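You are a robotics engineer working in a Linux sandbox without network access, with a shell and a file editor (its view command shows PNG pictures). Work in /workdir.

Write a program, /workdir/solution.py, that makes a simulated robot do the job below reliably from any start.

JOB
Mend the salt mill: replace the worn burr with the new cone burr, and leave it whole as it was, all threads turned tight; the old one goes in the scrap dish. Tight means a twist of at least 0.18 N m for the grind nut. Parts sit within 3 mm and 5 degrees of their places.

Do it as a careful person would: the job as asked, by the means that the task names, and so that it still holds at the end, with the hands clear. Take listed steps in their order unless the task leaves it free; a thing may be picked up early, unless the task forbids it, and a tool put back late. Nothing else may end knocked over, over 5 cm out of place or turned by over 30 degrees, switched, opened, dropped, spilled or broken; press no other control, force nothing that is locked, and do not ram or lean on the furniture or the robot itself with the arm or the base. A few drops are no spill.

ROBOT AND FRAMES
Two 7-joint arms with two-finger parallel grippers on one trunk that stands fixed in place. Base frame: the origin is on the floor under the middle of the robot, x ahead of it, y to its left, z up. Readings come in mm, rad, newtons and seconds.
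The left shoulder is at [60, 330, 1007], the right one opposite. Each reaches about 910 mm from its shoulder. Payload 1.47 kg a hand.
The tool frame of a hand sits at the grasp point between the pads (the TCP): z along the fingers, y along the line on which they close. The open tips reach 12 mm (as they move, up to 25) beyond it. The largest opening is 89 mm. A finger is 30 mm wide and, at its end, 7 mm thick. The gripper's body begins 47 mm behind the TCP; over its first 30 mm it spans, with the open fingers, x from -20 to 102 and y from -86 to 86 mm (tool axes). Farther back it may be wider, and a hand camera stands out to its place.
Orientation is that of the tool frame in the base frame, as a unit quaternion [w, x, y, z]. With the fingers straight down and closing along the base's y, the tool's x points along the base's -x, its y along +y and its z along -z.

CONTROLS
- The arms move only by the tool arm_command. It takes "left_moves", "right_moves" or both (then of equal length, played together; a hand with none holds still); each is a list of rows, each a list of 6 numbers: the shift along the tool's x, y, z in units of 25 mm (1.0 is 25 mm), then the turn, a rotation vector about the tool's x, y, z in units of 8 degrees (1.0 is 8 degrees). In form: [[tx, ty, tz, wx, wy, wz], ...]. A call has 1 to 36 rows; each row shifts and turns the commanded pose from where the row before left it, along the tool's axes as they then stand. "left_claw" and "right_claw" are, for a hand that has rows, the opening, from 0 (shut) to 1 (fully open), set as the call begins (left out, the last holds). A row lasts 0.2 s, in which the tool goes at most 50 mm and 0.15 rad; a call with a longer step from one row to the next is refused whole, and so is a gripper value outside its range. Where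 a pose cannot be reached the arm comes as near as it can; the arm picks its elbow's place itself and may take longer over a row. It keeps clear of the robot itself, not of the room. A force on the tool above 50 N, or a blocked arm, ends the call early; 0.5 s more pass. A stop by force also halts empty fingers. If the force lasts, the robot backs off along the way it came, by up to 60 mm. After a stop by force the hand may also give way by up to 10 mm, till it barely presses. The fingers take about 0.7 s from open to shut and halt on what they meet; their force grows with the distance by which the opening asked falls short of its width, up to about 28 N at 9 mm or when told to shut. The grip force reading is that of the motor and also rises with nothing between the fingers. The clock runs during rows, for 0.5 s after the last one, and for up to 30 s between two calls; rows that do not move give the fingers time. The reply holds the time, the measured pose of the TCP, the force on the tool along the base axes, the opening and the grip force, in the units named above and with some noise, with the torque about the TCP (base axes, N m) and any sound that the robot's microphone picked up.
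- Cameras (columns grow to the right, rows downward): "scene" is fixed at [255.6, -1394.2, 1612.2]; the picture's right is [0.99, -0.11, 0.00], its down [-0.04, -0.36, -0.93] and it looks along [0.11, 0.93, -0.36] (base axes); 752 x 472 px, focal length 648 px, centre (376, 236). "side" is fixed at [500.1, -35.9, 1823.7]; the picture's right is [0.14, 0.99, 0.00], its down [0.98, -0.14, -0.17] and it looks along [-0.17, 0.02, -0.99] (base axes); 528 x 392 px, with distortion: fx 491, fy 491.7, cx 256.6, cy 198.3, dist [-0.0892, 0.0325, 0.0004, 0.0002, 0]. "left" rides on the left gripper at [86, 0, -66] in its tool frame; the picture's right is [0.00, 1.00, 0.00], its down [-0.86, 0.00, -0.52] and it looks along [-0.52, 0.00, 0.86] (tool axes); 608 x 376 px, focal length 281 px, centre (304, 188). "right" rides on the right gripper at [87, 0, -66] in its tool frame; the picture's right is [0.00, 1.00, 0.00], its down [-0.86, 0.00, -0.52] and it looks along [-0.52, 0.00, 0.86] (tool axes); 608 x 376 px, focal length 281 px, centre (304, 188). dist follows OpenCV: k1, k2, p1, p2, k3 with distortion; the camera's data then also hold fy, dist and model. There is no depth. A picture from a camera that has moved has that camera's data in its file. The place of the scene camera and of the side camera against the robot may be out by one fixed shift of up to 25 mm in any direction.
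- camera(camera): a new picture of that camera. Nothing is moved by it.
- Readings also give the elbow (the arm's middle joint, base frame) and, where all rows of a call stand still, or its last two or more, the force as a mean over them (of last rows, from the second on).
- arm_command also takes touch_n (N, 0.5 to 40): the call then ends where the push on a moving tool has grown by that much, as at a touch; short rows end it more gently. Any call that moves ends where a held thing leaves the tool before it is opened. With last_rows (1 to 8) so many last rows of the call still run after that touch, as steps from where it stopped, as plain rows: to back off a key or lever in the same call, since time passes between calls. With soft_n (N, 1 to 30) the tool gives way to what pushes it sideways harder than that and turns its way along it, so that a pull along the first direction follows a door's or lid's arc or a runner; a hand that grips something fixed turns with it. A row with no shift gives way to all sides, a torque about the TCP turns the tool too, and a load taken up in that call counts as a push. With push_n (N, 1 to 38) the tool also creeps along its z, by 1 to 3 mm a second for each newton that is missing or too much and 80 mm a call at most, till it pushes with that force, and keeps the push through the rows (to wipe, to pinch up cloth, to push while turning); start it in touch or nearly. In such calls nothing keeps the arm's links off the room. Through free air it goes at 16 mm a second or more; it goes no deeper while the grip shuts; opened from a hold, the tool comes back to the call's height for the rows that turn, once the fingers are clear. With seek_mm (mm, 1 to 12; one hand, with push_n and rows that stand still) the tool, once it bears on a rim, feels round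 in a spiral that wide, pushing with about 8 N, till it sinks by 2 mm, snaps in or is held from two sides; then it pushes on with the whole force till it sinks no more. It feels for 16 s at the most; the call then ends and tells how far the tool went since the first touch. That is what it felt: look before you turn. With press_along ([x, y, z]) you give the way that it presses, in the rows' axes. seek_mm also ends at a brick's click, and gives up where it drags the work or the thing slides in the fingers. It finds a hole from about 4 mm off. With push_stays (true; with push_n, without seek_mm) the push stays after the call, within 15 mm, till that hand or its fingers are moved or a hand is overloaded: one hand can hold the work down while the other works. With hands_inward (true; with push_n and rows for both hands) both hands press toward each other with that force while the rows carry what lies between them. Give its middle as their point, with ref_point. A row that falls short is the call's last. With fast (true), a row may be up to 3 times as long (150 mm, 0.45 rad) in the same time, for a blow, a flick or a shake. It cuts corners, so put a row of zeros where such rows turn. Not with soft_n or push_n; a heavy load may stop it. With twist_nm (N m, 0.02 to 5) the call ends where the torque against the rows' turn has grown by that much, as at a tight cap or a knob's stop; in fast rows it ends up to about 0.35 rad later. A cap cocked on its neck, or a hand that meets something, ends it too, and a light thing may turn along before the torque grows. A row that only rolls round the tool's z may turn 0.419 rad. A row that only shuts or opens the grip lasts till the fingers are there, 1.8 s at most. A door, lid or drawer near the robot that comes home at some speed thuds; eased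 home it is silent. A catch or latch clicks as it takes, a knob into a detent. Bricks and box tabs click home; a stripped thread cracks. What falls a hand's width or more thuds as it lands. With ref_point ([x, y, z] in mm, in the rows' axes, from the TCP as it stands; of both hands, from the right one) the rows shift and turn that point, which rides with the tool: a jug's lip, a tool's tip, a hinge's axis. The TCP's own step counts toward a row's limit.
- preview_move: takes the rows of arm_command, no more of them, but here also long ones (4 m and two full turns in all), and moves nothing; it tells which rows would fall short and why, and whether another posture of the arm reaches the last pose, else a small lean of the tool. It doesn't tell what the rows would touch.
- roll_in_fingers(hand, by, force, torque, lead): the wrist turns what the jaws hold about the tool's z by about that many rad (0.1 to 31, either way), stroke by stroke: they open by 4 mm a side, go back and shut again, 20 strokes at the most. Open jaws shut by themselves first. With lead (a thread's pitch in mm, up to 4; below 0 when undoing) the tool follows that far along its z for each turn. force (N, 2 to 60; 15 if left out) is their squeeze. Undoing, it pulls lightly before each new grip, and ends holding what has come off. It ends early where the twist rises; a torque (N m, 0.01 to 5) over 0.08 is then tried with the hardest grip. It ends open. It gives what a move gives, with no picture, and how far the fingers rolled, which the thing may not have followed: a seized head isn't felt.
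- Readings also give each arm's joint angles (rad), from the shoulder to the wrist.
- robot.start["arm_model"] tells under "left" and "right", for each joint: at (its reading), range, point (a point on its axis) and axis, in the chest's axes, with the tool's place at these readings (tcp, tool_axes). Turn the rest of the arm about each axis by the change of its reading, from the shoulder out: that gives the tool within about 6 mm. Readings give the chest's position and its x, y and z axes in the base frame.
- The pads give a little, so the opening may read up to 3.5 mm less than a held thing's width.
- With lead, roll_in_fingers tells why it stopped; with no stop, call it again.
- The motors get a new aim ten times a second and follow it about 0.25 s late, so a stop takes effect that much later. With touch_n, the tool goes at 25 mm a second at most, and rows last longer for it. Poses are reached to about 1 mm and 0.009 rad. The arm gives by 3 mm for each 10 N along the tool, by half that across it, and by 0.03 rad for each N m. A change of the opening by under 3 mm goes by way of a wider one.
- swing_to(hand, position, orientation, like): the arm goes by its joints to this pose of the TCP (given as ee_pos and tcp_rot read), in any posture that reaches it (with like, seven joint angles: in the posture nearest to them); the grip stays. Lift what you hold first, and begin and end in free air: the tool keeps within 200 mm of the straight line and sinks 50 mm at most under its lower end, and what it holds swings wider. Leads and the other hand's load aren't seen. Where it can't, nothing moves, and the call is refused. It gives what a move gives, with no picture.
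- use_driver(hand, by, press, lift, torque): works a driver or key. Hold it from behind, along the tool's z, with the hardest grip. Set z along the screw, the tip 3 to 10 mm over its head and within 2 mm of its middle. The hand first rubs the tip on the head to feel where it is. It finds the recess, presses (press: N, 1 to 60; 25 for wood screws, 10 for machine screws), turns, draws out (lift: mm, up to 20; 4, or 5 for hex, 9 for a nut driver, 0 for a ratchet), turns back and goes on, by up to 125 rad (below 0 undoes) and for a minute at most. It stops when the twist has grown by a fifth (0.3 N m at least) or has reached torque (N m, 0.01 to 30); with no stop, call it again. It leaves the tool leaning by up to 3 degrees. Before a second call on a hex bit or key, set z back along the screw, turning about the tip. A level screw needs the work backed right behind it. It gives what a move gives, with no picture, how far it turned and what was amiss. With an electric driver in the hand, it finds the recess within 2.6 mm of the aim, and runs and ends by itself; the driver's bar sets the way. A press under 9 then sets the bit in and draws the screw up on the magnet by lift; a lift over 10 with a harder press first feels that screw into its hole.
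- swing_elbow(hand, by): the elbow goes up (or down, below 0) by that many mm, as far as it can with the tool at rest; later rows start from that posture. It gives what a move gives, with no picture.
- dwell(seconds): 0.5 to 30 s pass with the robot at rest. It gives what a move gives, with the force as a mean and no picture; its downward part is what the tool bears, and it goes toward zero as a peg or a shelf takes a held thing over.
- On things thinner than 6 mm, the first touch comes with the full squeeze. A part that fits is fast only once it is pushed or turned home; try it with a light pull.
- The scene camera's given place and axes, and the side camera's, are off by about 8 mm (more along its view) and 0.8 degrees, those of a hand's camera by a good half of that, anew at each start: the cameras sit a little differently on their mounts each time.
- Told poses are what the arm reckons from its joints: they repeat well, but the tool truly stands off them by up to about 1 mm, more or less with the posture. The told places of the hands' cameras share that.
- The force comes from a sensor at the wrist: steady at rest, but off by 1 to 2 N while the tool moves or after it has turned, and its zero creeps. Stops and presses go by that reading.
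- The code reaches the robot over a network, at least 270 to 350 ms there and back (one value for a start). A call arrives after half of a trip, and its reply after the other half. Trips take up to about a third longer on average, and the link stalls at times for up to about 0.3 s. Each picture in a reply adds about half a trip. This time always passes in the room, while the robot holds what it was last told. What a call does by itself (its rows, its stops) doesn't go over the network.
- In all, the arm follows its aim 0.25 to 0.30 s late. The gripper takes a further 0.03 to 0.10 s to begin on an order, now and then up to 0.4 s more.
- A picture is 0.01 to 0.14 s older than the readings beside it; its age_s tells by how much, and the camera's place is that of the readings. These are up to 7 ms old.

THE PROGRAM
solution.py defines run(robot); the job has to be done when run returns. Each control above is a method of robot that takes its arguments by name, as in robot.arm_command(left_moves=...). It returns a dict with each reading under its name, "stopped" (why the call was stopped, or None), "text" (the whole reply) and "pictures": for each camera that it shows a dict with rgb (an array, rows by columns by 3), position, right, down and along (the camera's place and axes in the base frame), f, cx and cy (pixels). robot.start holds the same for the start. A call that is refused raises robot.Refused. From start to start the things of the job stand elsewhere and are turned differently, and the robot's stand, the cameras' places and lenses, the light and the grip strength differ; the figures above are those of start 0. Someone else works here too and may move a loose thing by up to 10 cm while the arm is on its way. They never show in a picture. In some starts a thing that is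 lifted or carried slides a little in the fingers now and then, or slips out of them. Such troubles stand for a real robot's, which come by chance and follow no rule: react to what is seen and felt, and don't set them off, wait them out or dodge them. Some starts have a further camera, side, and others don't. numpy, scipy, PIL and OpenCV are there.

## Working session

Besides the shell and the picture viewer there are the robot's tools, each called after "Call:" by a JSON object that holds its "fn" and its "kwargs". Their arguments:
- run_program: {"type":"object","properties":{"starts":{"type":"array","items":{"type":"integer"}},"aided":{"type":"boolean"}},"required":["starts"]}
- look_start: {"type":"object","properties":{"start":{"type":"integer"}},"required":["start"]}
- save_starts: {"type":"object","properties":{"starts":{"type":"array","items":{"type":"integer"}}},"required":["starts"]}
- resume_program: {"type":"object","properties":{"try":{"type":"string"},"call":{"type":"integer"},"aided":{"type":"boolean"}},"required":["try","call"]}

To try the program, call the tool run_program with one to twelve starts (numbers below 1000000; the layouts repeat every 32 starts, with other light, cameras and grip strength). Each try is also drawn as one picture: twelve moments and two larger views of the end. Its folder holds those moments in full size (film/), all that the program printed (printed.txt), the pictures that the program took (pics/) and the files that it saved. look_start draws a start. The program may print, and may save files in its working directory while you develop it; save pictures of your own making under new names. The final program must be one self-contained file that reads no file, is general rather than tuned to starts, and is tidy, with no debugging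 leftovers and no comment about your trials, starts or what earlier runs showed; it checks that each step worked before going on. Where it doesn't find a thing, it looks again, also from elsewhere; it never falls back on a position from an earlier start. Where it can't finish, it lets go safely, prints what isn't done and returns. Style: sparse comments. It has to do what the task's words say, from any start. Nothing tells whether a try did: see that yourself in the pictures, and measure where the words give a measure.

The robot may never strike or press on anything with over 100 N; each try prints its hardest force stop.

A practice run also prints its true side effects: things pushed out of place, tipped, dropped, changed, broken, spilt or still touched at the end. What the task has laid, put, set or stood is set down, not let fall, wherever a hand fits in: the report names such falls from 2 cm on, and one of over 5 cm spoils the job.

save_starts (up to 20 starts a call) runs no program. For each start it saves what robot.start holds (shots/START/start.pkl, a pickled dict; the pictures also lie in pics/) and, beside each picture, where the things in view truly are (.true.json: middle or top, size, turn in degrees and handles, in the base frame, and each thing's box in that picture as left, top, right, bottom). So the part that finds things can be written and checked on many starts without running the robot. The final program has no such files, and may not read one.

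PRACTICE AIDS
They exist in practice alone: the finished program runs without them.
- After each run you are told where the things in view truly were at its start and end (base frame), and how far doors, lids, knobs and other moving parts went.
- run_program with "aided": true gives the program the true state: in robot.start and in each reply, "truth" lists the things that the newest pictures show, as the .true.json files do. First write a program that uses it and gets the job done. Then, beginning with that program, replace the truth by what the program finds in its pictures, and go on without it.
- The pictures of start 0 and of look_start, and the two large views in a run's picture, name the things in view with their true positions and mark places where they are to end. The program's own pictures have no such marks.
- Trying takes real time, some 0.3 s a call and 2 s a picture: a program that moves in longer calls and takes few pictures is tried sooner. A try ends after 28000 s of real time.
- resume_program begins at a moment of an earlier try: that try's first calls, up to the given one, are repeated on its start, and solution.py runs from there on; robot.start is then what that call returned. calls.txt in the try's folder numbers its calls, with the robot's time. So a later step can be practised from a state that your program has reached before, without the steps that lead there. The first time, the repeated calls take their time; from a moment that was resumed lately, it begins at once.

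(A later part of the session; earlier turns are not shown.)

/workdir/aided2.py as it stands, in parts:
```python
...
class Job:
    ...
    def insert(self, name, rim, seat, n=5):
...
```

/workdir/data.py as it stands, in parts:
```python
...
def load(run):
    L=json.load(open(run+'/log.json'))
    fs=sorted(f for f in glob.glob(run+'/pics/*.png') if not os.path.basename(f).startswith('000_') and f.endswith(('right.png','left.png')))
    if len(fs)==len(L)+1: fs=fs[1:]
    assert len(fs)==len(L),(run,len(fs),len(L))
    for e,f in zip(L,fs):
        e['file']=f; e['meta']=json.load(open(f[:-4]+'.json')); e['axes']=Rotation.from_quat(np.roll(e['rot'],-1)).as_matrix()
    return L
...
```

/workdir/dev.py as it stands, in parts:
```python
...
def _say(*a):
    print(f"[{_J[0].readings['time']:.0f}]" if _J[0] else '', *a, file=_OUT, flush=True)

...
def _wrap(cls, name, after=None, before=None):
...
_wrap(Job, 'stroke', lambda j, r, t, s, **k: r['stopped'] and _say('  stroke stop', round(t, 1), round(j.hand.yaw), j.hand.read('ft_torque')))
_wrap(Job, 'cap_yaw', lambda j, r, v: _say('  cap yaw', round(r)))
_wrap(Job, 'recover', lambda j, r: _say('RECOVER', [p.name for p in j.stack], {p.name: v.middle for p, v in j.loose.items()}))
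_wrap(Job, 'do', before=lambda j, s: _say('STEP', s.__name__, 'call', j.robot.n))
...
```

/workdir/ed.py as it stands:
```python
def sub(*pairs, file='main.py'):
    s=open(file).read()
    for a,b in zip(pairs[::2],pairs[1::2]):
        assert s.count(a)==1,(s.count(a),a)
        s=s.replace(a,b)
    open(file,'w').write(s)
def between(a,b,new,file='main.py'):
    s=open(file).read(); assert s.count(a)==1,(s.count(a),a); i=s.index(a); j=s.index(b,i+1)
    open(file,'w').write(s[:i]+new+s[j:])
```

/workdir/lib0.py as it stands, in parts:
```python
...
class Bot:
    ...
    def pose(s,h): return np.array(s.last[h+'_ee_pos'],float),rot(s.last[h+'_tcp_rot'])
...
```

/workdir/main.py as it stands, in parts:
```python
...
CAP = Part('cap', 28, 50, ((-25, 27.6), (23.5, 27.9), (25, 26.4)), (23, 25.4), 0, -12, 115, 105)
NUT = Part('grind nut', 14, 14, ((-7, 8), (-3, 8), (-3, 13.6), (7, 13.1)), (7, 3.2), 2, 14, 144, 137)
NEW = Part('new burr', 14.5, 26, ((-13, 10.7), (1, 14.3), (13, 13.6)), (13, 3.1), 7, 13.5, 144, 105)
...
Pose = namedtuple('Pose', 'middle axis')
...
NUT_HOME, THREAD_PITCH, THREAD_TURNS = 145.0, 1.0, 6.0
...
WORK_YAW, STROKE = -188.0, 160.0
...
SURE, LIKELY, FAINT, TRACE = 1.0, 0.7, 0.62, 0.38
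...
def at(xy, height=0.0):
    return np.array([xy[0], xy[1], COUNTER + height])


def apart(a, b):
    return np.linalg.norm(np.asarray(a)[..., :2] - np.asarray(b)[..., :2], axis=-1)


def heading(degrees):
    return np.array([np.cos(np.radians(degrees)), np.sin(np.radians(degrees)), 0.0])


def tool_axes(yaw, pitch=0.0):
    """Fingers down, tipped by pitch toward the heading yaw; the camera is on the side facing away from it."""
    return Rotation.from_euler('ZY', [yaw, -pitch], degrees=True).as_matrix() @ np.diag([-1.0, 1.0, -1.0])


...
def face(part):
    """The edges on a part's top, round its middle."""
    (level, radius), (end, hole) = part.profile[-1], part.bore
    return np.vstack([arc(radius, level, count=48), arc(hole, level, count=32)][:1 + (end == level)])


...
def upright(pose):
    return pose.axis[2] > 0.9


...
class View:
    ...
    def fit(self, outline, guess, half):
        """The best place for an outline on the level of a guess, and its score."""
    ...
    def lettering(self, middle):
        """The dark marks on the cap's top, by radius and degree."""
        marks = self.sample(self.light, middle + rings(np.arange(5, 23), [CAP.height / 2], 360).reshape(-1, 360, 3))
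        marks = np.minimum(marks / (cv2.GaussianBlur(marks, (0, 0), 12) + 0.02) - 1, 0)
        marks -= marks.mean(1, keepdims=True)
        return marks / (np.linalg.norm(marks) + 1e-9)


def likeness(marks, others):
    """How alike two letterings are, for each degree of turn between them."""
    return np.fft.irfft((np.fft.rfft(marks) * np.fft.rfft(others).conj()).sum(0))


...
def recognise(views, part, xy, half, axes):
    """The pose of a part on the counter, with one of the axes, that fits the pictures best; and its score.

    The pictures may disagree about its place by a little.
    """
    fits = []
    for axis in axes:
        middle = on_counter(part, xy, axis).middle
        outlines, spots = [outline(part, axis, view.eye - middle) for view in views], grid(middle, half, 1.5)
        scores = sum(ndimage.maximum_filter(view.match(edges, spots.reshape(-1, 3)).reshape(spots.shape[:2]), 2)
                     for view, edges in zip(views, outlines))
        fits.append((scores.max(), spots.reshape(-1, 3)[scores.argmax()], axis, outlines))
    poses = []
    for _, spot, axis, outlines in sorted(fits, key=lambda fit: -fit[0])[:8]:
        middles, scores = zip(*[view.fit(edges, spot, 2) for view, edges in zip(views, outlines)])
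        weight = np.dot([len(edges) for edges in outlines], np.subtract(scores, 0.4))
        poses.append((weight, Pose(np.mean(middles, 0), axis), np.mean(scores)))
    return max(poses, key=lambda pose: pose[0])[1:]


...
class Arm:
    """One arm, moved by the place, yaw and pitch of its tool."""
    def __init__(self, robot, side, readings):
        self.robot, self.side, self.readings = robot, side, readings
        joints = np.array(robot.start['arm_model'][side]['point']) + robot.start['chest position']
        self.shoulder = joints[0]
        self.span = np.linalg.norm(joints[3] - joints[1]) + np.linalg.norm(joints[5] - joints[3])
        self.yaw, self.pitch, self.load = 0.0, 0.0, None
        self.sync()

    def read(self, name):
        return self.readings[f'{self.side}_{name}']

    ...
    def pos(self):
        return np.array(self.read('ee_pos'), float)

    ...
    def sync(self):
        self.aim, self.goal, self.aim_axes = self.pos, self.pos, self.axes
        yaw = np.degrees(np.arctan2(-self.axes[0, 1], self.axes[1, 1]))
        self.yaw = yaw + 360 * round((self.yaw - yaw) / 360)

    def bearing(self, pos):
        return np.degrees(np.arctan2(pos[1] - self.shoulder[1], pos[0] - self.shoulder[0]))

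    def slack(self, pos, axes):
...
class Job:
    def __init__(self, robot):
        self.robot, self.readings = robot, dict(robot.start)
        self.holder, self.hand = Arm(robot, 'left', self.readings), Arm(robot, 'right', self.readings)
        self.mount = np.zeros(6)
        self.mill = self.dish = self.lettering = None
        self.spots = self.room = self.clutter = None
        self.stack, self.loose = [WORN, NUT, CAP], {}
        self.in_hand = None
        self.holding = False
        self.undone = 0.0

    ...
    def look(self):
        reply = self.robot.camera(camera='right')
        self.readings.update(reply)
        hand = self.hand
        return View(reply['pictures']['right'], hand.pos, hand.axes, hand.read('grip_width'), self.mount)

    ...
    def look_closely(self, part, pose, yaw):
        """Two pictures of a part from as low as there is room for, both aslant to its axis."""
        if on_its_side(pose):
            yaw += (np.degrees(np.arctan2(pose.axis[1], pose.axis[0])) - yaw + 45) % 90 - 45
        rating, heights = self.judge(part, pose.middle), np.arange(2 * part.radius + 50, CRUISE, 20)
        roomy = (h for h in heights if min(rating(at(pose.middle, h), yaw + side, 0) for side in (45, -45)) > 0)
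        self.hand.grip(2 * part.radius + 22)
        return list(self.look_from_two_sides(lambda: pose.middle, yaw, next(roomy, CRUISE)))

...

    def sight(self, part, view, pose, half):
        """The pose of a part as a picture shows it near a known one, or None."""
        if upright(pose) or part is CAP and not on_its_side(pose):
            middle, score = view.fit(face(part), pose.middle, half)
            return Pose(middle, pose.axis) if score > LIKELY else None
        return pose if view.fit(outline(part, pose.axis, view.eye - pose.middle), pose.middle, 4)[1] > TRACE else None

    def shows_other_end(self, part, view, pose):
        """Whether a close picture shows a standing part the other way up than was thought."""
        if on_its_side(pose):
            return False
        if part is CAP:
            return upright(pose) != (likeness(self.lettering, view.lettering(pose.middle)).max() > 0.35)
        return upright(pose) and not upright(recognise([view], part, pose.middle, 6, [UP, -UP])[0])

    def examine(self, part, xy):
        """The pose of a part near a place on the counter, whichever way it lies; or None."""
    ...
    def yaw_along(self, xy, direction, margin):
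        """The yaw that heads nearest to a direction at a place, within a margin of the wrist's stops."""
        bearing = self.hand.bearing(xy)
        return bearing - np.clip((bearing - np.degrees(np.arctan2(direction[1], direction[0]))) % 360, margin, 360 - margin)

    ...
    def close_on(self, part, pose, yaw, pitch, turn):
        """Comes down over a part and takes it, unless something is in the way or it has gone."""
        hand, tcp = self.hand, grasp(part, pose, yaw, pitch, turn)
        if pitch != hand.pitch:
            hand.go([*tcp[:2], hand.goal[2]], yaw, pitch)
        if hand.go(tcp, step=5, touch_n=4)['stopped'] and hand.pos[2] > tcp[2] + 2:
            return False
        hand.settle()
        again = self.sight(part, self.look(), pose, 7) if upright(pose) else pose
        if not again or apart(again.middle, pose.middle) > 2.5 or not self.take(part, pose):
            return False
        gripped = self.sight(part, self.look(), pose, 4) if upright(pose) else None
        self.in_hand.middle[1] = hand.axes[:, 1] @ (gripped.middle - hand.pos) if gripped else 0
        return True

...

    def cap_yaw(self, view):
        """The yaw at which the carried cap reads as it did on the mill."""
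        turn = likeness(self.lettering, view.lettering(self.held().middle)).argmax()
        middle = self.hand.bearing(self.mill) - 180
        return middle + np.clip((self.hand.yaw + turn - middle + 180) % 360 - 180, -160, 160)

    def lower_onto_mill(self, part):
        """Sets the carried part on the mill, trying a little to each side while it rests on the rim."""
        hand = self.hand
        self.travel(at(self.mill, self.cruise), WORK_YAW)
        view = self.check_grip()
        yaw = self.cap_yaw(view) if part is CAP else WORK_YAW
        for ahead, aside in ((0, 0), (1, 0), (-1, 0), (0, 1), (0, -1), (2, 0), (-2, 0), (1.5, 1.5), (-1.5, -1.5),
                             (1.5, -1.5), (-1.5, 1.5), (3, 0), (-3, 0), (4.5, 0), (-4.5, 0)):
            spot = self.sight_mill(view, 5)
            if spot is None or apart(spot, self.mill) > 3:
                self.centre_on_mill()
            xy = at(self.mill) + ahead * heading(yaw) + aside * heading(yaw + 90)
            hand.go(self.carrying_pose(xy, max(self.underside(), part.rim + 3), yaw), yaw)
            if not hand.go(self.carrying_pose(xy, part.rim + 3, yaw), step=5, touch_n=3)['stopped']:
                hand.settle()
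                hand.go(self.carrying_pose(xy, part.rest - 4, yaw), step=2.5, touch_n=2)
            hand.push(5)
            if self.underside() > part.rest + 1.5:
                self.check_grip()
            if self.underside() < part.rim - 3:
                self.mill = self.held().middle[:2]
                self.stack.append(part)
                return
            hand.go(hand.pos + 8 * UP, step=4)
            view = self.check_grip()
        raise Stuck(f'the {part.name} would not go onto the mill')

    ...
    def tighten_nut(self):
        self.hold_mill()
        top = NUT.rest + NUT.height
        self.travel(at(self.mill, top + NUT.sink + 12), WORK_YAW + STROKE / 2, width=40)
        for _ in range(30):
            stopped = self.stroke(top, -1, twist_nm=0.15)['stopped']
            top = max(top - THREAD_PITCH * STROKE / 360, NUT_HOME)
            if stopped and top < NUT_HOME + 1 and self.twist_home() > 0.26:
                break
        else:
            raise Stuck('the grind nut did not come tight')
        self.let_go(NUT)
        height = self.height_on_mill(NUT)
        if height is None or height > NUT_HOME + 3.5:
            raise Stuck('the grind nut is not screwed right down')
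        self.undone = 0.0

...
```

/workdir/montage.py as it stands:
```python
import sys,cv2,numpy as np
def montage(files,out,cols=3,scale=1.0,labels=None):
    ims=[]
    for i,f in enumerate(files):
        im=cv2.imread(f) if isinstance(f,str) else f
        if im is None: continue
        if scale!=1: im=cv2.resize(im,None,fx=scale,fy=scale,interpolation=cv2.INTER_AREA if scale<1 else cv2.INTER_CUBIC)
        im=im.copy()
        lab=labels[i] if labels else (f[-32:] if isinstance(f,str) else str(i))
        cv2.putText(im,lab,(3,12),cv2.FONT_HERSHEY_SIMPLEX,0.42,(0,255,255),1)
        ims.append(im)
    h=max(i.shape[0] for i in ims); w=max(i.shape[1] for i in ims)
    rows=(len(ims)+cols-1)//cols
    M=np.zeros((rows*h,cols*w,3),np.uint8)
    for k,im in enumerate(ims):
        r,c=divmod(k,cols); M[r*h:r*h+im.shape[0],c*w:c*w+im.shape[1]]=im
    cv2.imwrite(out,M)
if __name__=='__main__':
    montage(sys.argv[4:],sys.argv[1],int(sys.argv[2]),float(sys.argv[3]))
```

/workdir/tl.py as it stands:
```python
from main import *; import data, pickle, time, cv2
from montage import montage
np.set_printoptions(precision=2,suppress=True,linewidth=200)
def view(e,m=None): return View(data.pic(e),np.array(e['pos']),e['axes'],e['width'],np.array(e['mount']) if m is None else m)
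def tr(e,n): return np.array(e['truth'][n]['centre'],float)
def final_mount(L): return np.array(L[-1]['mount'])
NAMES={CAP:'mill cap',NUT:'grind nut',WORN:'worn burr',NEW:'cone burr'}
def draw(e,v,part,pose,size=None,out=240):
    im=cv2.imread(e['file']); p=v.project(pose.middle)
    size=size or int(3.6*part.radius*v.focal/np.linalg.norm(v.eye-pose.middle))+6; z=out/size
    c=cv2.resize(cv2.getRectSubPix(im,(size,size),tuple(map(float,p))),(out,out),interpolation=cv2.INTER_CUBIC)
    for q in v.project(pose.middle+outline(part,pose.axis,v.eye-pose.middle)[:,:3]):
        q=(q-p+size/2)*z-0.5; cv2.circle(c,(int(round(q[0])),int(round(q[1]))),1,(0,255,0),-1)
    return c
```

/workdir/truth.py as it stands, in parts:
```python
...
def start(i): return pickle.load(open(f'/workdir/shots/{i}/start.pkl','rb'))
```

```bash
cd /workdir; for s in 6 14 23 29 30 31 32 33 34 35 36 37; do echo "== $s"; grep "SLID\|MOVED\|STOP\|RECOVER\|NOT TAKEN\|short\|OTHER\|REFUSED\|None\|TURNED\|twist\|calib\|height" runs/038_start$s/dev.txt | grep -v "height\|calib True\|twist" | cut -c1-140 | head -8; grep "twist\|height" runs/038_start$s/dev.txt | sed 's/\[[0-9]*\] *//; s/height //' | cut -c1-26 | tr '\n' '|'; echo; done; for s in 35 36; do sed -n '/replace_cap/,$p' runs/038_start$s/dev.txt | cut -c1-160; grep "parked cap" runs/038_start$s/dev.txt; done
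```

```text
== 6
[101] SLID mill cap [-1.1 -0.2 13.4] [-0.3 -2.1 40.9] tilt 5 tcp [492.2, -187.1, 1121.9]
new burr 132.25 131.0|grind nut 152.75 151.0|twist 0.41 -150 [491.0, -1|grind nut 148.0 145.0|cap 155.0 155.0|
== 14
new burr 132.75 131.0|grind nut 152.0 151.0|twist 0.36 -174 [608.0, -2|grind nut 146.75 145.0|cap 154.5 155.0|
== 23
new burr 133.0 131.0|grind nut 151.0 151.0|twist 0.33 -170 [522.0, -3|grind nut 147.0 145.0|cap 154.75 155.0|
== 29
[323] MOVED cone burr [688.0, -237.0, 903.0] [629.0, -217.0, 903.0] tilt 0
[325] MOVED cone burr [629.0, -217.0, 903.0] [595.0, -206.0, 903.0] tilt 0
[345]   examine [ 687.1 -237.4] new burr None true [ 595. -206.  903.] (0, 66.0)
new burr 133.0 131.0|grind nut 153.0 151.0|twist 0.38 -158 [648.0, -1|grind nut 147.0 145.0|cap 155.5 155.0|
== 30
[97] SLID mill cap [ 0.2  0.4 12.8] [ 0.3  0.3 18.1] tilt 0 tcp [629.9, -259.7, 1122.1]
[293] MOVED worn burr [636.0, 116.0, 909.0] [646.0, 117.0, 907.0] tilt 0
new burr 134.0 131.0|grind nut 151.0 151.0|twist 0.41 -154 [573.0, -1|grind nut 146.0 145.0|cap 155.25 155.0|
== 31
new burr 133.5 131.0|grind nut 151.5 151.0|twist 0.39 -174 [521.0, -1|grind nut 146.5 145.0|cap 155.25 155.0|
== 32
new burr 133.0 131.0|grind nut 150.5 151.0|twist 0.38 -166 [487.0, 18|grind nut 146.25 145.0|cap 155.75 155.0|
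== 33
new burr 133.75 131.0|grind nut 152.0 151.0|twist 0.37 -154 [521.0, -6|grind nut 145.75 145.0|cap 155.75 155.0|
== 34
new burr 132.5 131.0|grind nut 152.25 151.0|twist 0.42 -150 [578.0, -1|grind nut 147.5 145.0|cap 155.5 155.0|
== 35
new burr 132.75 131.0|grind nut 151.5 151.0|twist 0.42 -150 [493.0, -1|grind nut 147.0 145.0|cap 156.0 155.0|
== 36
[8]   short right [ 450.  100. 1140.] [ 415.1  -12.4 1162.3] 0 0 [-1.819, -1.34, 0.562, 1.283, 1.593, 2.595, 3.06]
[301] MOVED worn burr [597.0, 163.0, 909.0] [604.0, 161.0, 907.0] tilt 0
new burr 133.75 131.0|grind nut 151.75 151.0|twist 0.4 -178 [656.0, -14|grind nut 146.5 145.0|cap 154.5 155.0|
== 37
new burr 132.5 131.0|grind nut 151.75 151.0|twist 0.4 -166 [645.0, -24|grind nut 146.5 145.0|cap 154.75 155.0|
[543] STEP replace_cap call 289
[556]   mill [-0.2  0.2] tilt 0
[563]   examine [ 530. -280.] cap [ 529.9 -280.3  915. ] [0. 0. 1.] err [-0.1 -0.3] (0, -138.0)
[563]   angles cap [-194.    0.    0.]
[577] picked cap in_hand [-0.2 -0.2 12.9] [ 0.  0. -1.] true [ 0.   0.1 12.9] (0, -138.0)
[582]   grip cap in_hand [-0.2 -0.2 12.9] [ 0.  0. -1.] true [ 0.5  0.2 13.5] (0, -132.0)
[582]   cap yaw -313
[596]   push 5 from 106.0 to 105.8 [-0.9, -0.5, 5.0] true off [0. 0.]
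[596] heard snap
[598]   push 18 from 105.8 to 104.5 [-4.3, -2.3, 17.7] true off [0. 0.]
[600]   let go cap 105.0 [1.1, 0.7, -1.9]
[610]   mill [-0.3  0.4] tilt 0
[610]   height cap 156.0 155.0
[616] END {'salt mill': ([492.0, -111.0, 962.0], -133.0, 0), 'mill cap': ([492.0, -111.0, 1020.0], 103.0, 0), 'worn burr': ([558.0, 130.0, 907.0], -132.0, 0)}
[104] parked cap cap [ 530.  -280.   915.2] [0. 0. 1.] err [0. 0.] (0, -138.0)
[617] STEP replace_cap call 316
[632]   mill [-0.1  0.8] tilt 0
[639]   examine [ 630. -300.] cap [ 630.6 -300.7  915. ] [0. 0. 1.] err [0.6 0.3] (0, -79.0)
[639]   angles cap [-217.1    0.     0. ]
[652] picked cap in_hand [ 0.2 -0.6 12.5] [-0.  0. -1.] true [-0.4  0.2 12.5] (0, -79.0)
[657]   grip cap in_hand [ 0.2 -0.6 12.5] [-0.  0. -1.] true [ 0.4  0.2 12.7] (5, -50.0)
[657]   cap yaw -80
[670]   push 5 from 106.1 to 105.8 [-0.8, -0.4, 4.9] true off [0. 0.]
[670] heard snap
[673]   push 18 from 105.8 to 104.3 [-2.9, -1.2, 17.3] true off [0. 0.]
[674]   let go cap 104.8 [1.0, -0.1, 2.5]
[684]   mill [0.4 0.9] tilt 0
[684]   height cap 154.5 155.0
[692] END {'salt mill': ([656.0, -145.0, 962.0], -62.0, 0), 'mill cap': ([656.0, -145.0, 1020.0], 58.0, 0), 'worn burr': ([604.0, 161.0, 907.0], -60.0, 0)}
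[119] parked cap cap [ 630.  -300.   915.2] [ 0. -0.  1.] err [0. 1.] (0, -79.0)
```

```bash
cd /workdir && head -5 runs/038_start36/dev.txt | cut -c1-200; head -12 runs/038_start36/calls.txt | cut -c1-260; python - <<'E'
import pickle,numpy as np
for s in range(32):
    st=pickle.load(open(f'shots/{s}/start.pkl','rb'))
    if s in (0,4,5,6) or st['right_joint angles'][6]>-1.5 or st['right_joint angles'][0]<0.5: print(s,st['right_ee_pos'],st['right_tcp_rot'],st['right_joint angles'],st['left_ee_pos'])
E
cat > t27.py <<'E'
from tl import *
import glob
ims=[];lab=[]
for run in sorted(glob.glob('runs/038_*')+glob.glob('runs/034_*')):
    L=data.load(run); R=[e for e in L if e['tag'].endswith('remove_cap')]
    P=[e for e in L if e['tag'].endswith('pick') and apart(e['pos'],e['truth'].get('mill cap',{'centre':[0,0]})['centre'])<10 and e['truth']['mill cap']['tilt']==0]
    G=[e for e in L if e['held']=='cap' and 'check_grip' in e['tag'] and 'lower' in e['tag']]
    if not(R and P and G): continue
    v=view(R[0]); ref=v.lettering(at(R[0]['mill'],130)); y0=R[0]['truth']['mill cap']['yaw']; o=[]
    for e in (P[-1],G[0]):
        w=view(e); m,_=w.fit(face(CAP),tr(e,'mill cap'),4); k=likeness(ref,w.lettering(m)); o+=[k.max(),(k.argmax()-(y0-e['truth']['mill cap']['yaw'])+180)%360-180]
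    print(run[5:],np.array(o))
    if run[-2:] in ('35','36'):
        for e in (R[0],P[-1],G[0]): ims.append(cv2.resize(cv2.imread(e['file']),(405,250))); lab.append(run[-2:])
montage(ims,'v/a.png',3,1,lab)
E
python t27.py
```

```text
[0] STEP survey call 0
[8]   short right [ 450.  100. 1140.] [ 415.1  -12.4 1162.3] 0 0 [-1.819, -1.34, 0.562, 1.283, 1.593, 2.595, 3.06]
[15]   elbow [0.553, 0.056, 0.185, 1.414, -0.009, 1.677, -2.409]
[52] calib True [-9.9 -0.8  2.3] [-0.2 -0.1 -0.1] [-0.2  0.7]
[52] survey dish [0.  1.5] burr [ 0.1 -0.3] clutter 208
1 2.8 s arm_command
2 7.7 s arm_command
3 14.9 s swing_to
4 16.6 s arm_command
5 16.9 s camera
6 19.3 s arm_command
7 19.6 s camera
8 22.1 s arm_command
9 22.4 s camera
10 26.2 s arm_command
11 26.5 s camera
12 28.6 s arm_command
0 [347.2, -181.4, 1240.6] [0.001, 0.0, 1.0, 0.002] [1.267, -0.428, -0.503, 1.573, -0.215, 1.937, -2.416] [356.1, 163.3, 1193.1]
4 [286.6, -143.9, 1295.8] [0.0, 0.001, 1.0, 0.0] [0.803, -0.309, -0.073, 1.346, -0.026, 2.103, -2.421] [297.0, 120.1, 1266.5]
5 [289.6, -263.5, 1223.8] [0.0, 0.0, 1.0, 0.0] [1.14, -0.733, -0.382, 1.812, -0.279, 2.011, -2.414] [391.3, 15.3, 1190.5]
6 [333.9, -205.1, 1217.9] [0.001, 0.0, 1.0, 0.001] [1.213, -0.546, -0.457, 1.728, -0.244, 1.901, -2.407] [384.6, 73.8, 1220.5]
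034_start16 [0.61 0.   0.54 3.  ]
034_start17 [0.8  0.   0.74 1.  ]
034_start18 [0.69 1.   0.69 1.  ]
034_start19 [0.89 0.   0.86 0.  ]
034_start20 [ 0.62  0.    0.55 -1.  ]
034_start25 [0.78 0.   0.73 0.  ]
034_start27 [0.83 0.   0.82 0.  ]
034_start28 [ 0.67 -1.    0.74  0.  ]
034_start9 [0.5  3.   0.46 2.  ]
038_start14 [0.75 1.   0.65 2.  ]
038_start23 [ 0.86 -1.    0.82  0.  ]
038_start29 [ 0.77  0.    0.14 10.  ]
038_start30 [0.74 0.   0.63 1.  ]
038_start31 [0.79 0.   0.85 0.  ]
038_start32 [0.81 0.   0.83 0.  ]
038_start33 [0.76 0.   0.69 0.  ]
038_start34 [ 0.7   1.    0.58 -1.  ]
038_start35 [   0.78    1.      0.08 -108.  ]
038_start36 [ 0.81 -1.    0.09 97.  ]
038_start37 [ 0.75 -1.    0.76  0.  ]
038_start6 [ 0.66  1.    0.5  -3.  ]
```

View /workdir/v/a.png

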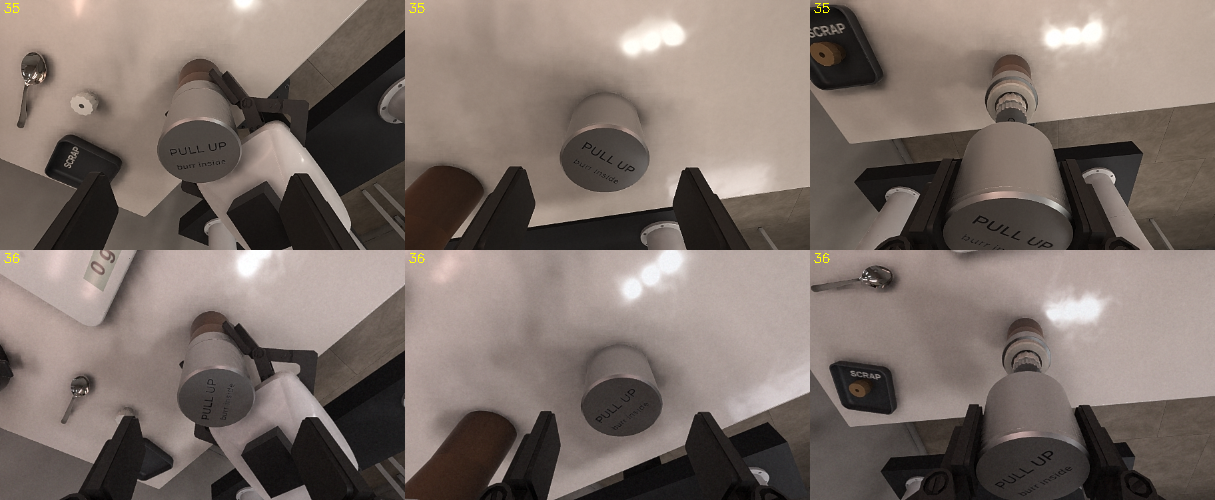

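Call:
{"fn": "save_starts", "kwargs": {"starts": [36,35,38,39,40,41,42,43,44,45,46,47,48,49,50,51,52,53,54,55]}}

```text
shots/36: start.pkl, pics/000_scene.true.json, pics/000_right.true.json, pics/000_left.true.json, pics/000_side.true.json
shots/35: start.pkl, pics/000_scene.true.json, pics/000_right.true.json, pics/000_left.true.json, pics/000_side.true.json
shots/38: start.pkl, pics/000_scene.true.json, pics/000_right.true.json, pics/000_left.true.json, pics/000_side.true.json
shots/39: start.pkl, pics/000_scene.true.json, pics/000_right.true.json, pics/000_left.true.json, pics/000_side.true.json
shots/40: start.pkl, pics/000_scene.true.json, pics/000_right.true.json, pics/000_left.true.json, pics/000_side.true.json
shots/41: start.pkl, pics/000_scene.true.json, pics/000_right.true.json, pics/000_left.true.json, pics/000_side.true.json
shots/42: start.pkl, pics/000_scene.true.json, pics/000_right.true.json, pics/000_left.true.json, pics/000_side.true.json
shots/43: start.pkl, pics/000_scene.true.json, pics/000_right.true.json, pics/000_left.true.json, pics/000_side.true.json
shots/44: start.pkl, pics/000_scene.true.json, pics/000_right.true.json, pics/000_left.true.json, pics/000_side.true.json
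shots/45: start.pkl, pics/000_scene.true.json, pics/000_right.true.json, pics/000_left.true.json, pics/000_side.true.json
shots/46: start.pkl, pics/000_scene.true.json, pics/000_right.true.json, pics/000_left.true.json, pics/000_side.true.json
shots/47: start.pkl, pics/000_scene.true.json, pics/000_right.true.json, pics/000_left.true.json, pics/000_side.true.json
shots/48: start.pkl, pics/000_scene.true.json, pics/000_right.true.json, pics/000_left.true.json, pics/000_side.true.json
shots/49: start.pkl, pics/000_scene.true.json, pics/000_right.true.json, pics/000_left.true.json, pics/000_side.true.json
shots/50: start.pkl, pics/000_scene.true.json, pics/000_right.true.json, pics/000_left.true.json, pics/000_side.true.json
shots/51: start.pkl, pics/000_scene.true.json, pics/000_right.true.json, pics/000_left.true.json, pics/000_side.true.json
shots/52: start.pkl, pics/000_scene.true.json, pics/000_right.true.json, pics/000_left.true.json, pics/000_side.true.json
shots/53: start.pkl, pics/000_scene.true.json, pics/000_right.true.json, pics/000_left.true.json, pics/000_side.true.json
shots/54: start.pkl, pics/000_scene.true.json, pics/000_right.true.json, pics/000_left.true.json, pics/000_side.true.json
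shots/55: start.pkl, pics/000_scene.true.json, pics/000_right.true.json, pics/000_left.true.json, pics/000_side.true.json
```

```bash
cd /workdir && python - <<'E'
import pickle,numpy as np,os
np.set_printoptions(precision=1,suppress=True,linewidth=200)
F=[]
for s in sorted(map(int,os.listdir('shots'))):
    st=pickle.load(open(f'shots/{s}/start.pkl','rb')); p=st['pictures']['right']; F.append((s,round(p['f']),p['rgb'].shape[0],round(p['cy']),'dist' in p))
    for a in ('right','left'):
        q=np.array(st[a+' joint angles'.replace(' joint','_joint')])
        if s==36 or abs(q[6]+2.4)>.3 or abs(q[2]+.35)>.5 or abs(st[a+'_tcp_rot'][2])<.99: print(s,a,st[a+'_ee_pos'],st[a+'_tcp_rot'],q)
print(sorted(F,key=lambda x:x[1]/x[2]))
E
cat > t28.py <<'E'
from tl import *
import glob
for run in sorted(glob.glob('runs/038_*')+glob.glob('runs/034_*')):
    L=data.load(run); o=[]
    for part in (CAP,NUT,NEW):
        P=[e for e in L if e['tag'].endswith('close_on') and NAMES[part] in e['truth'] and apart(e['pos'],tr(e,NAMES[part]))<10 and e['truth'][NAMES[part]]['tilt']<3]
        o+=[min([view(e).fit(face(part),tr(e,NAMES[part]),4)[1] for e in P],default=9)]
    print(run[5:],round(L[0]['meta']['f']),np.array(o))
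E
python t28.py
```

```text
5 left [391.3, 15.3, 1190.5] [0.0, 0.0, 1.0, 0.0] [ 0.6  0.   0.2  1.4 -0.   1.8 -2.4]
15 left [307.9, 88.4, 1258.8] [0.0, 0.0, 1.0, 0.0] [ 0.6 -0.2  0.2  1.4  0.   2.  -2.4]
16 left [319.2, 27.7, 1170.1] [0.0, 0.0, 1.0, 0.0] [ 0.7 -0.2  0.2  1.7  0.   1.7 -2.3]
31 left [318.1, 41.7, 1170.2] [0.0, 0.0, 1.0, 0.0] [ 0.6 -0.3  0.2  1.7  0.   1.7 -2.3]
36 right [251.7, -552.5, 1272.3] [0.001, -0.001, 1.0, 0.0] [-0.3 -0.4 -0.3  1.5 -0.2  2.   2.5]
36 left [309.0, 84.9, 1263.0] [0.0, 0.0, 1.0, 0.0] [ 0.7 -0.2  0.1  1.4  0.   2.  -2.4]
47 left [312.6, 70.1, 1265.5] [0.0, 0.0, 1.0, 0.0] [ 0.6 -0.2  0.2  1.3  0.   2.  -2.4]
49 left [308.1, 88.4, 1253.0] [0.0, 0.0, 1.0, 0.0] [ 0.6 -0.3  0.2  1.4  0.   1.9 -2.4]
53 left [457.1, 68.2, 1169.7] [-0.001, 0.0, 1.0, -0.002] [ 0.4  0.1  0.2  1.4 -0.   1.7 -2.6]
[(0, 281, 376, 188, False), (1, 281, 376, 188, False), (2, 281, 376, 188, False), (3, 281, 376, 188, False), (4, 281, 376, 188, False), (5, 281, 376, 188, False), (6, 281, 376, 188, False), (7, 281, 376, 188, False), (8, 281, 376, 188, False), (9, 281, 376, 188, False), (10, 281, 376, 188, False), (11, 281, 376, 188, False), (12, 281, 376, 188, False), (13, 281, 376, 188, False), (14, 281, 376, 188, False), (15, 281, 376, 188, False), (16, 281, 376, 188, False), (17, 281, 376, 188, False), (18, 281, 376, 188, False), (19, 281, 376, 188, False), (20, 281, 376, 188, False), (21, 281, 376, 188, False), (22, 281, 376, 188, False), (23, 281, 376, 188, False), (24, 281, 376, 188, False), (25, 281, 376, 188, False), (26, 281, 376, 188, False), (27, 281, 376, 188, False), (28, 281, 376, 188, False), (29, 281, 376, 188, False), (30, 281, 376, 188, False), (31, 281, 376, 188, False), (35, 281, 376, 188, False), (36, 281, 376, 188, False), (38, 281, 376, 188, False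), (39, 281, 376, 188, False), (40, 281, 376, 188, False), (41, 281, 376, 188, False), (42, 281, 376, 188, False), (43, 281, 376, 188, False), (44, 281, 376, 188, False), (45, 281, 376, 188, False), (46, 281, 376, 188, False), (47, 281, 376, 188, False), (48, 281, 376, 188, False), (49, 281, 376, 188, False), (50, 281, 376, 188, False), (51, 281, 376, 188, False), (52, 281, 376, 188, False), (53, 281, 376, 188, False), (54, 281, 376, 188, False), (55, 281, 376, 188, False)]
034_start14 281 [9.   1.3  1.13]
034_start16 281 [1.53 1.67 1.32]
034_start17 281 [1.94 1.19 1.14]
034_start18 281 [1.69 1.3  1.08]
034_start19 281 [1.73 1.53 1.15]
034_start20 281 [1.63 1.28 1.38]
034_start23 281 [9.   1.56 1.2 ]
034_start25 281 [1.74 1.65 1.42]
034_start27 281 [1.44 1.26 1.42]
034_start28 281 [0.99 1.13 0.98]
034_start6 281 [9 9 9]
034_start9 281 [1.45 1.62 1.43]
038_start14 281 [1.56 1.09 1.11]
038_start23 281 [0.74 1.21 1.17]
038_start29 281 [2.02 1.68 1.43]
038_start30 281 [1.81 1.24 1.26]
038_start31 281 [1.56 1.57 1.28]
038_start32 281 [1.51 1.19 1.25]
038_start33 281 [1.26 1.39 1.09]
038_start34 281 [1.03 1.44 1.29]
038_start35 281 [0.71 1.34 1.1 ]
038_start36 281 [1.32 1.52 1.25]
038_start37 281 [1.24 1.54 1.48]
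038_start6 281 [0.99 1.56 1.4 ]
```

```bash
cd /workdir && python - <<'E'
from ed import *
sub("""        self.yaw, self.pitch, self.load = 0.0, 0.0, None
        self.sync()
""","""        # The last joint tells which way round the wrist is wound, and so which multiple of 360 belongs to the yaw.
        wound = np.degrees(self.read('joint angles')[6]) + 180
        self.yaw = self.bearing(self.pos) + (wound if side == 'left' else -wound)
        self.pitch, self.load = 0.0, None
        self.sync()
""",
"def sight(self, part, view, pose, half):","def sight(self, part, view, pose, half, least=LIKELY):",
"            return Pose(middle, pose.axis) if score > LIKELY else None\n","            return Pose(middle, pose.axis) if score > least else None\n",
"again = self.sight(part, self.look(), pose, 7) if","again = self.sight(part, self.look(), pose, 7, TRACE) if",
"height > NUT_HOME + 3.5:","height > NUT_HOME + 4.5:",
"self.mill = self.dish = self.lettering = None","self.mill = self.dish = self.lettering = self.cap_yaw = None")
between("    def cap_yaw(self, view):","    def lower_onto_mill(",'')
sub("""        yaw = self.cap_yaw(view) if part is CAP else WORK_YAW
""","""        yaw = self.yaw_along(self.mill, heading(self.cap_yaw), 20) if part is CAP else WORK_YAW
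""",
"""        if part is CAP:
            return upright(pose) != (likeness(self.lettering, view.lettering(pose.middle)).max() > 0.35)
""","""        if part is CAP:
            alike = likeness(self.lettering, view.lettering(pose.middle))
            self.cap_yaw = self.hand.yaw + alike.argmax()
            return upright(pose) != (alike.max() > 0.35)
""",
'''        """Whether a close picture shows a standing part the other way up than was thought."""''',
'''        """Whether a close picture shows a standing part the other way up than was thought.

        The cap is told by its lettering, which also gives the yaw at which it will read as it did on the mill.
        """''')
sub("""_wrap(Job, 'cap_yaw', lambda j, r, v: _say('  cap yaw', round(r)))\n""","",file='dev.py')
E
python - <<'E'
import pickle,os,sys
sys.path.insert(0,'/workdir'); os.chdir('/workdir')
from main import *
class R: pass
for s in (0,5,36,53):
    r=R(); r.start=pickle.load(open(f'shots/{s}/start.pkl','rb')); j=Job(r); print(s,round(j.hand.yaw),round(j.holder.yaw))
E
awk 'length>120{print FNR": "$0}' main.py
```

```text
0 0 0
5 0 0
36 -360 0
53 0 0
137:     """The TCP that has the part deepest between the pads, with the fingertips off the counter before and after a turn."""
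770:         return bearing - np.clip((bearing - np.degrees(np.arctan2(direction[1], direction[0]))) % 360, margin, 360 - margin)
809:         """A roomy place within easy reach, away from the holding arm, and the yaw to put the carried part there with."""
```

```bash
cd /workdir && python - <<'E'
from ed import *
sub('''    """The TCP that has the part deepest between the pads, with the fingertips off the counter before and after a turn."""''',
'''    """The TCP that has the part deepest between the pads, with the tips off the counter before and after a turn."""''',
"""        return bearing - np.clip((bearing - np.degrees(np.arctan2(direction[1], direction[0]))) % 360, margin, 360 - margin)
""","""        return bearing - np.clip((bearing - angle_of(direction)) % 360, margin, 360 - margin)
""",
'''"""A roomy place within easy reach, away from the holding arm, and the yaw to put the carried part there with."""''',
'''"""A roomy place within easy reach, away from the holding arm, and the yaw to put the carried part there."""''',
"yaw += (np.degrees(np.arctan2(pose.axis[1], pose.axis[0])) - yaw + 45) % 90 - 45","yaw += (angle_of(pose.axis) - yaw + 45) % 90 - 45",
"        return np.degrees(np.arctan2(pos[1] - self.shoulder[1], pos[0] - self.shoulder[0]))\n","        return angle_of(pos[:2] - self.shoulder[:2])\n",
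'''def tool_axes(yaw, pitch=0.0):''','''def angle_of(direction):
    return np.degrees(np.arctan2(direction[1], direction[0]))


def tool_axes(yaw, pitch=0.0):''')
E
cat > sm.sh <<'E'
#!/bin/bash
# sm.sh RUN: trouble events and key measures of each start
for d in runs/$1_start*; do echo "== ${d##*start} $(grep -c . $d/dev.txt) $(grep "twist" $d/dev.txt | awk '{printf "%s ",$3}')"; grep "SLID\|MOVED\|STOP\|RECOVER\|NOT TAKEN\|short\|OTHER\|REFUSED\|None\|TURNED\|calib False" $d/dev.txt | sed 's/grind nut/nut/g; s/array//g; s/\.0\b//g; s/  */ /g; s/stopped in row.*left the tool.*/left the tool/' | cut -c1-125 | head -${2:-7}; done
E
chmod +x sm.sh; cat main.py dev.py > solution.py; python -c "
import main; import numpy as np
print(main.Arm.bearing(type('A',(),{'shoulder':np.array([60,-330,1007.])})(),(450,100)))"
```

```text
47.79270236571328
```

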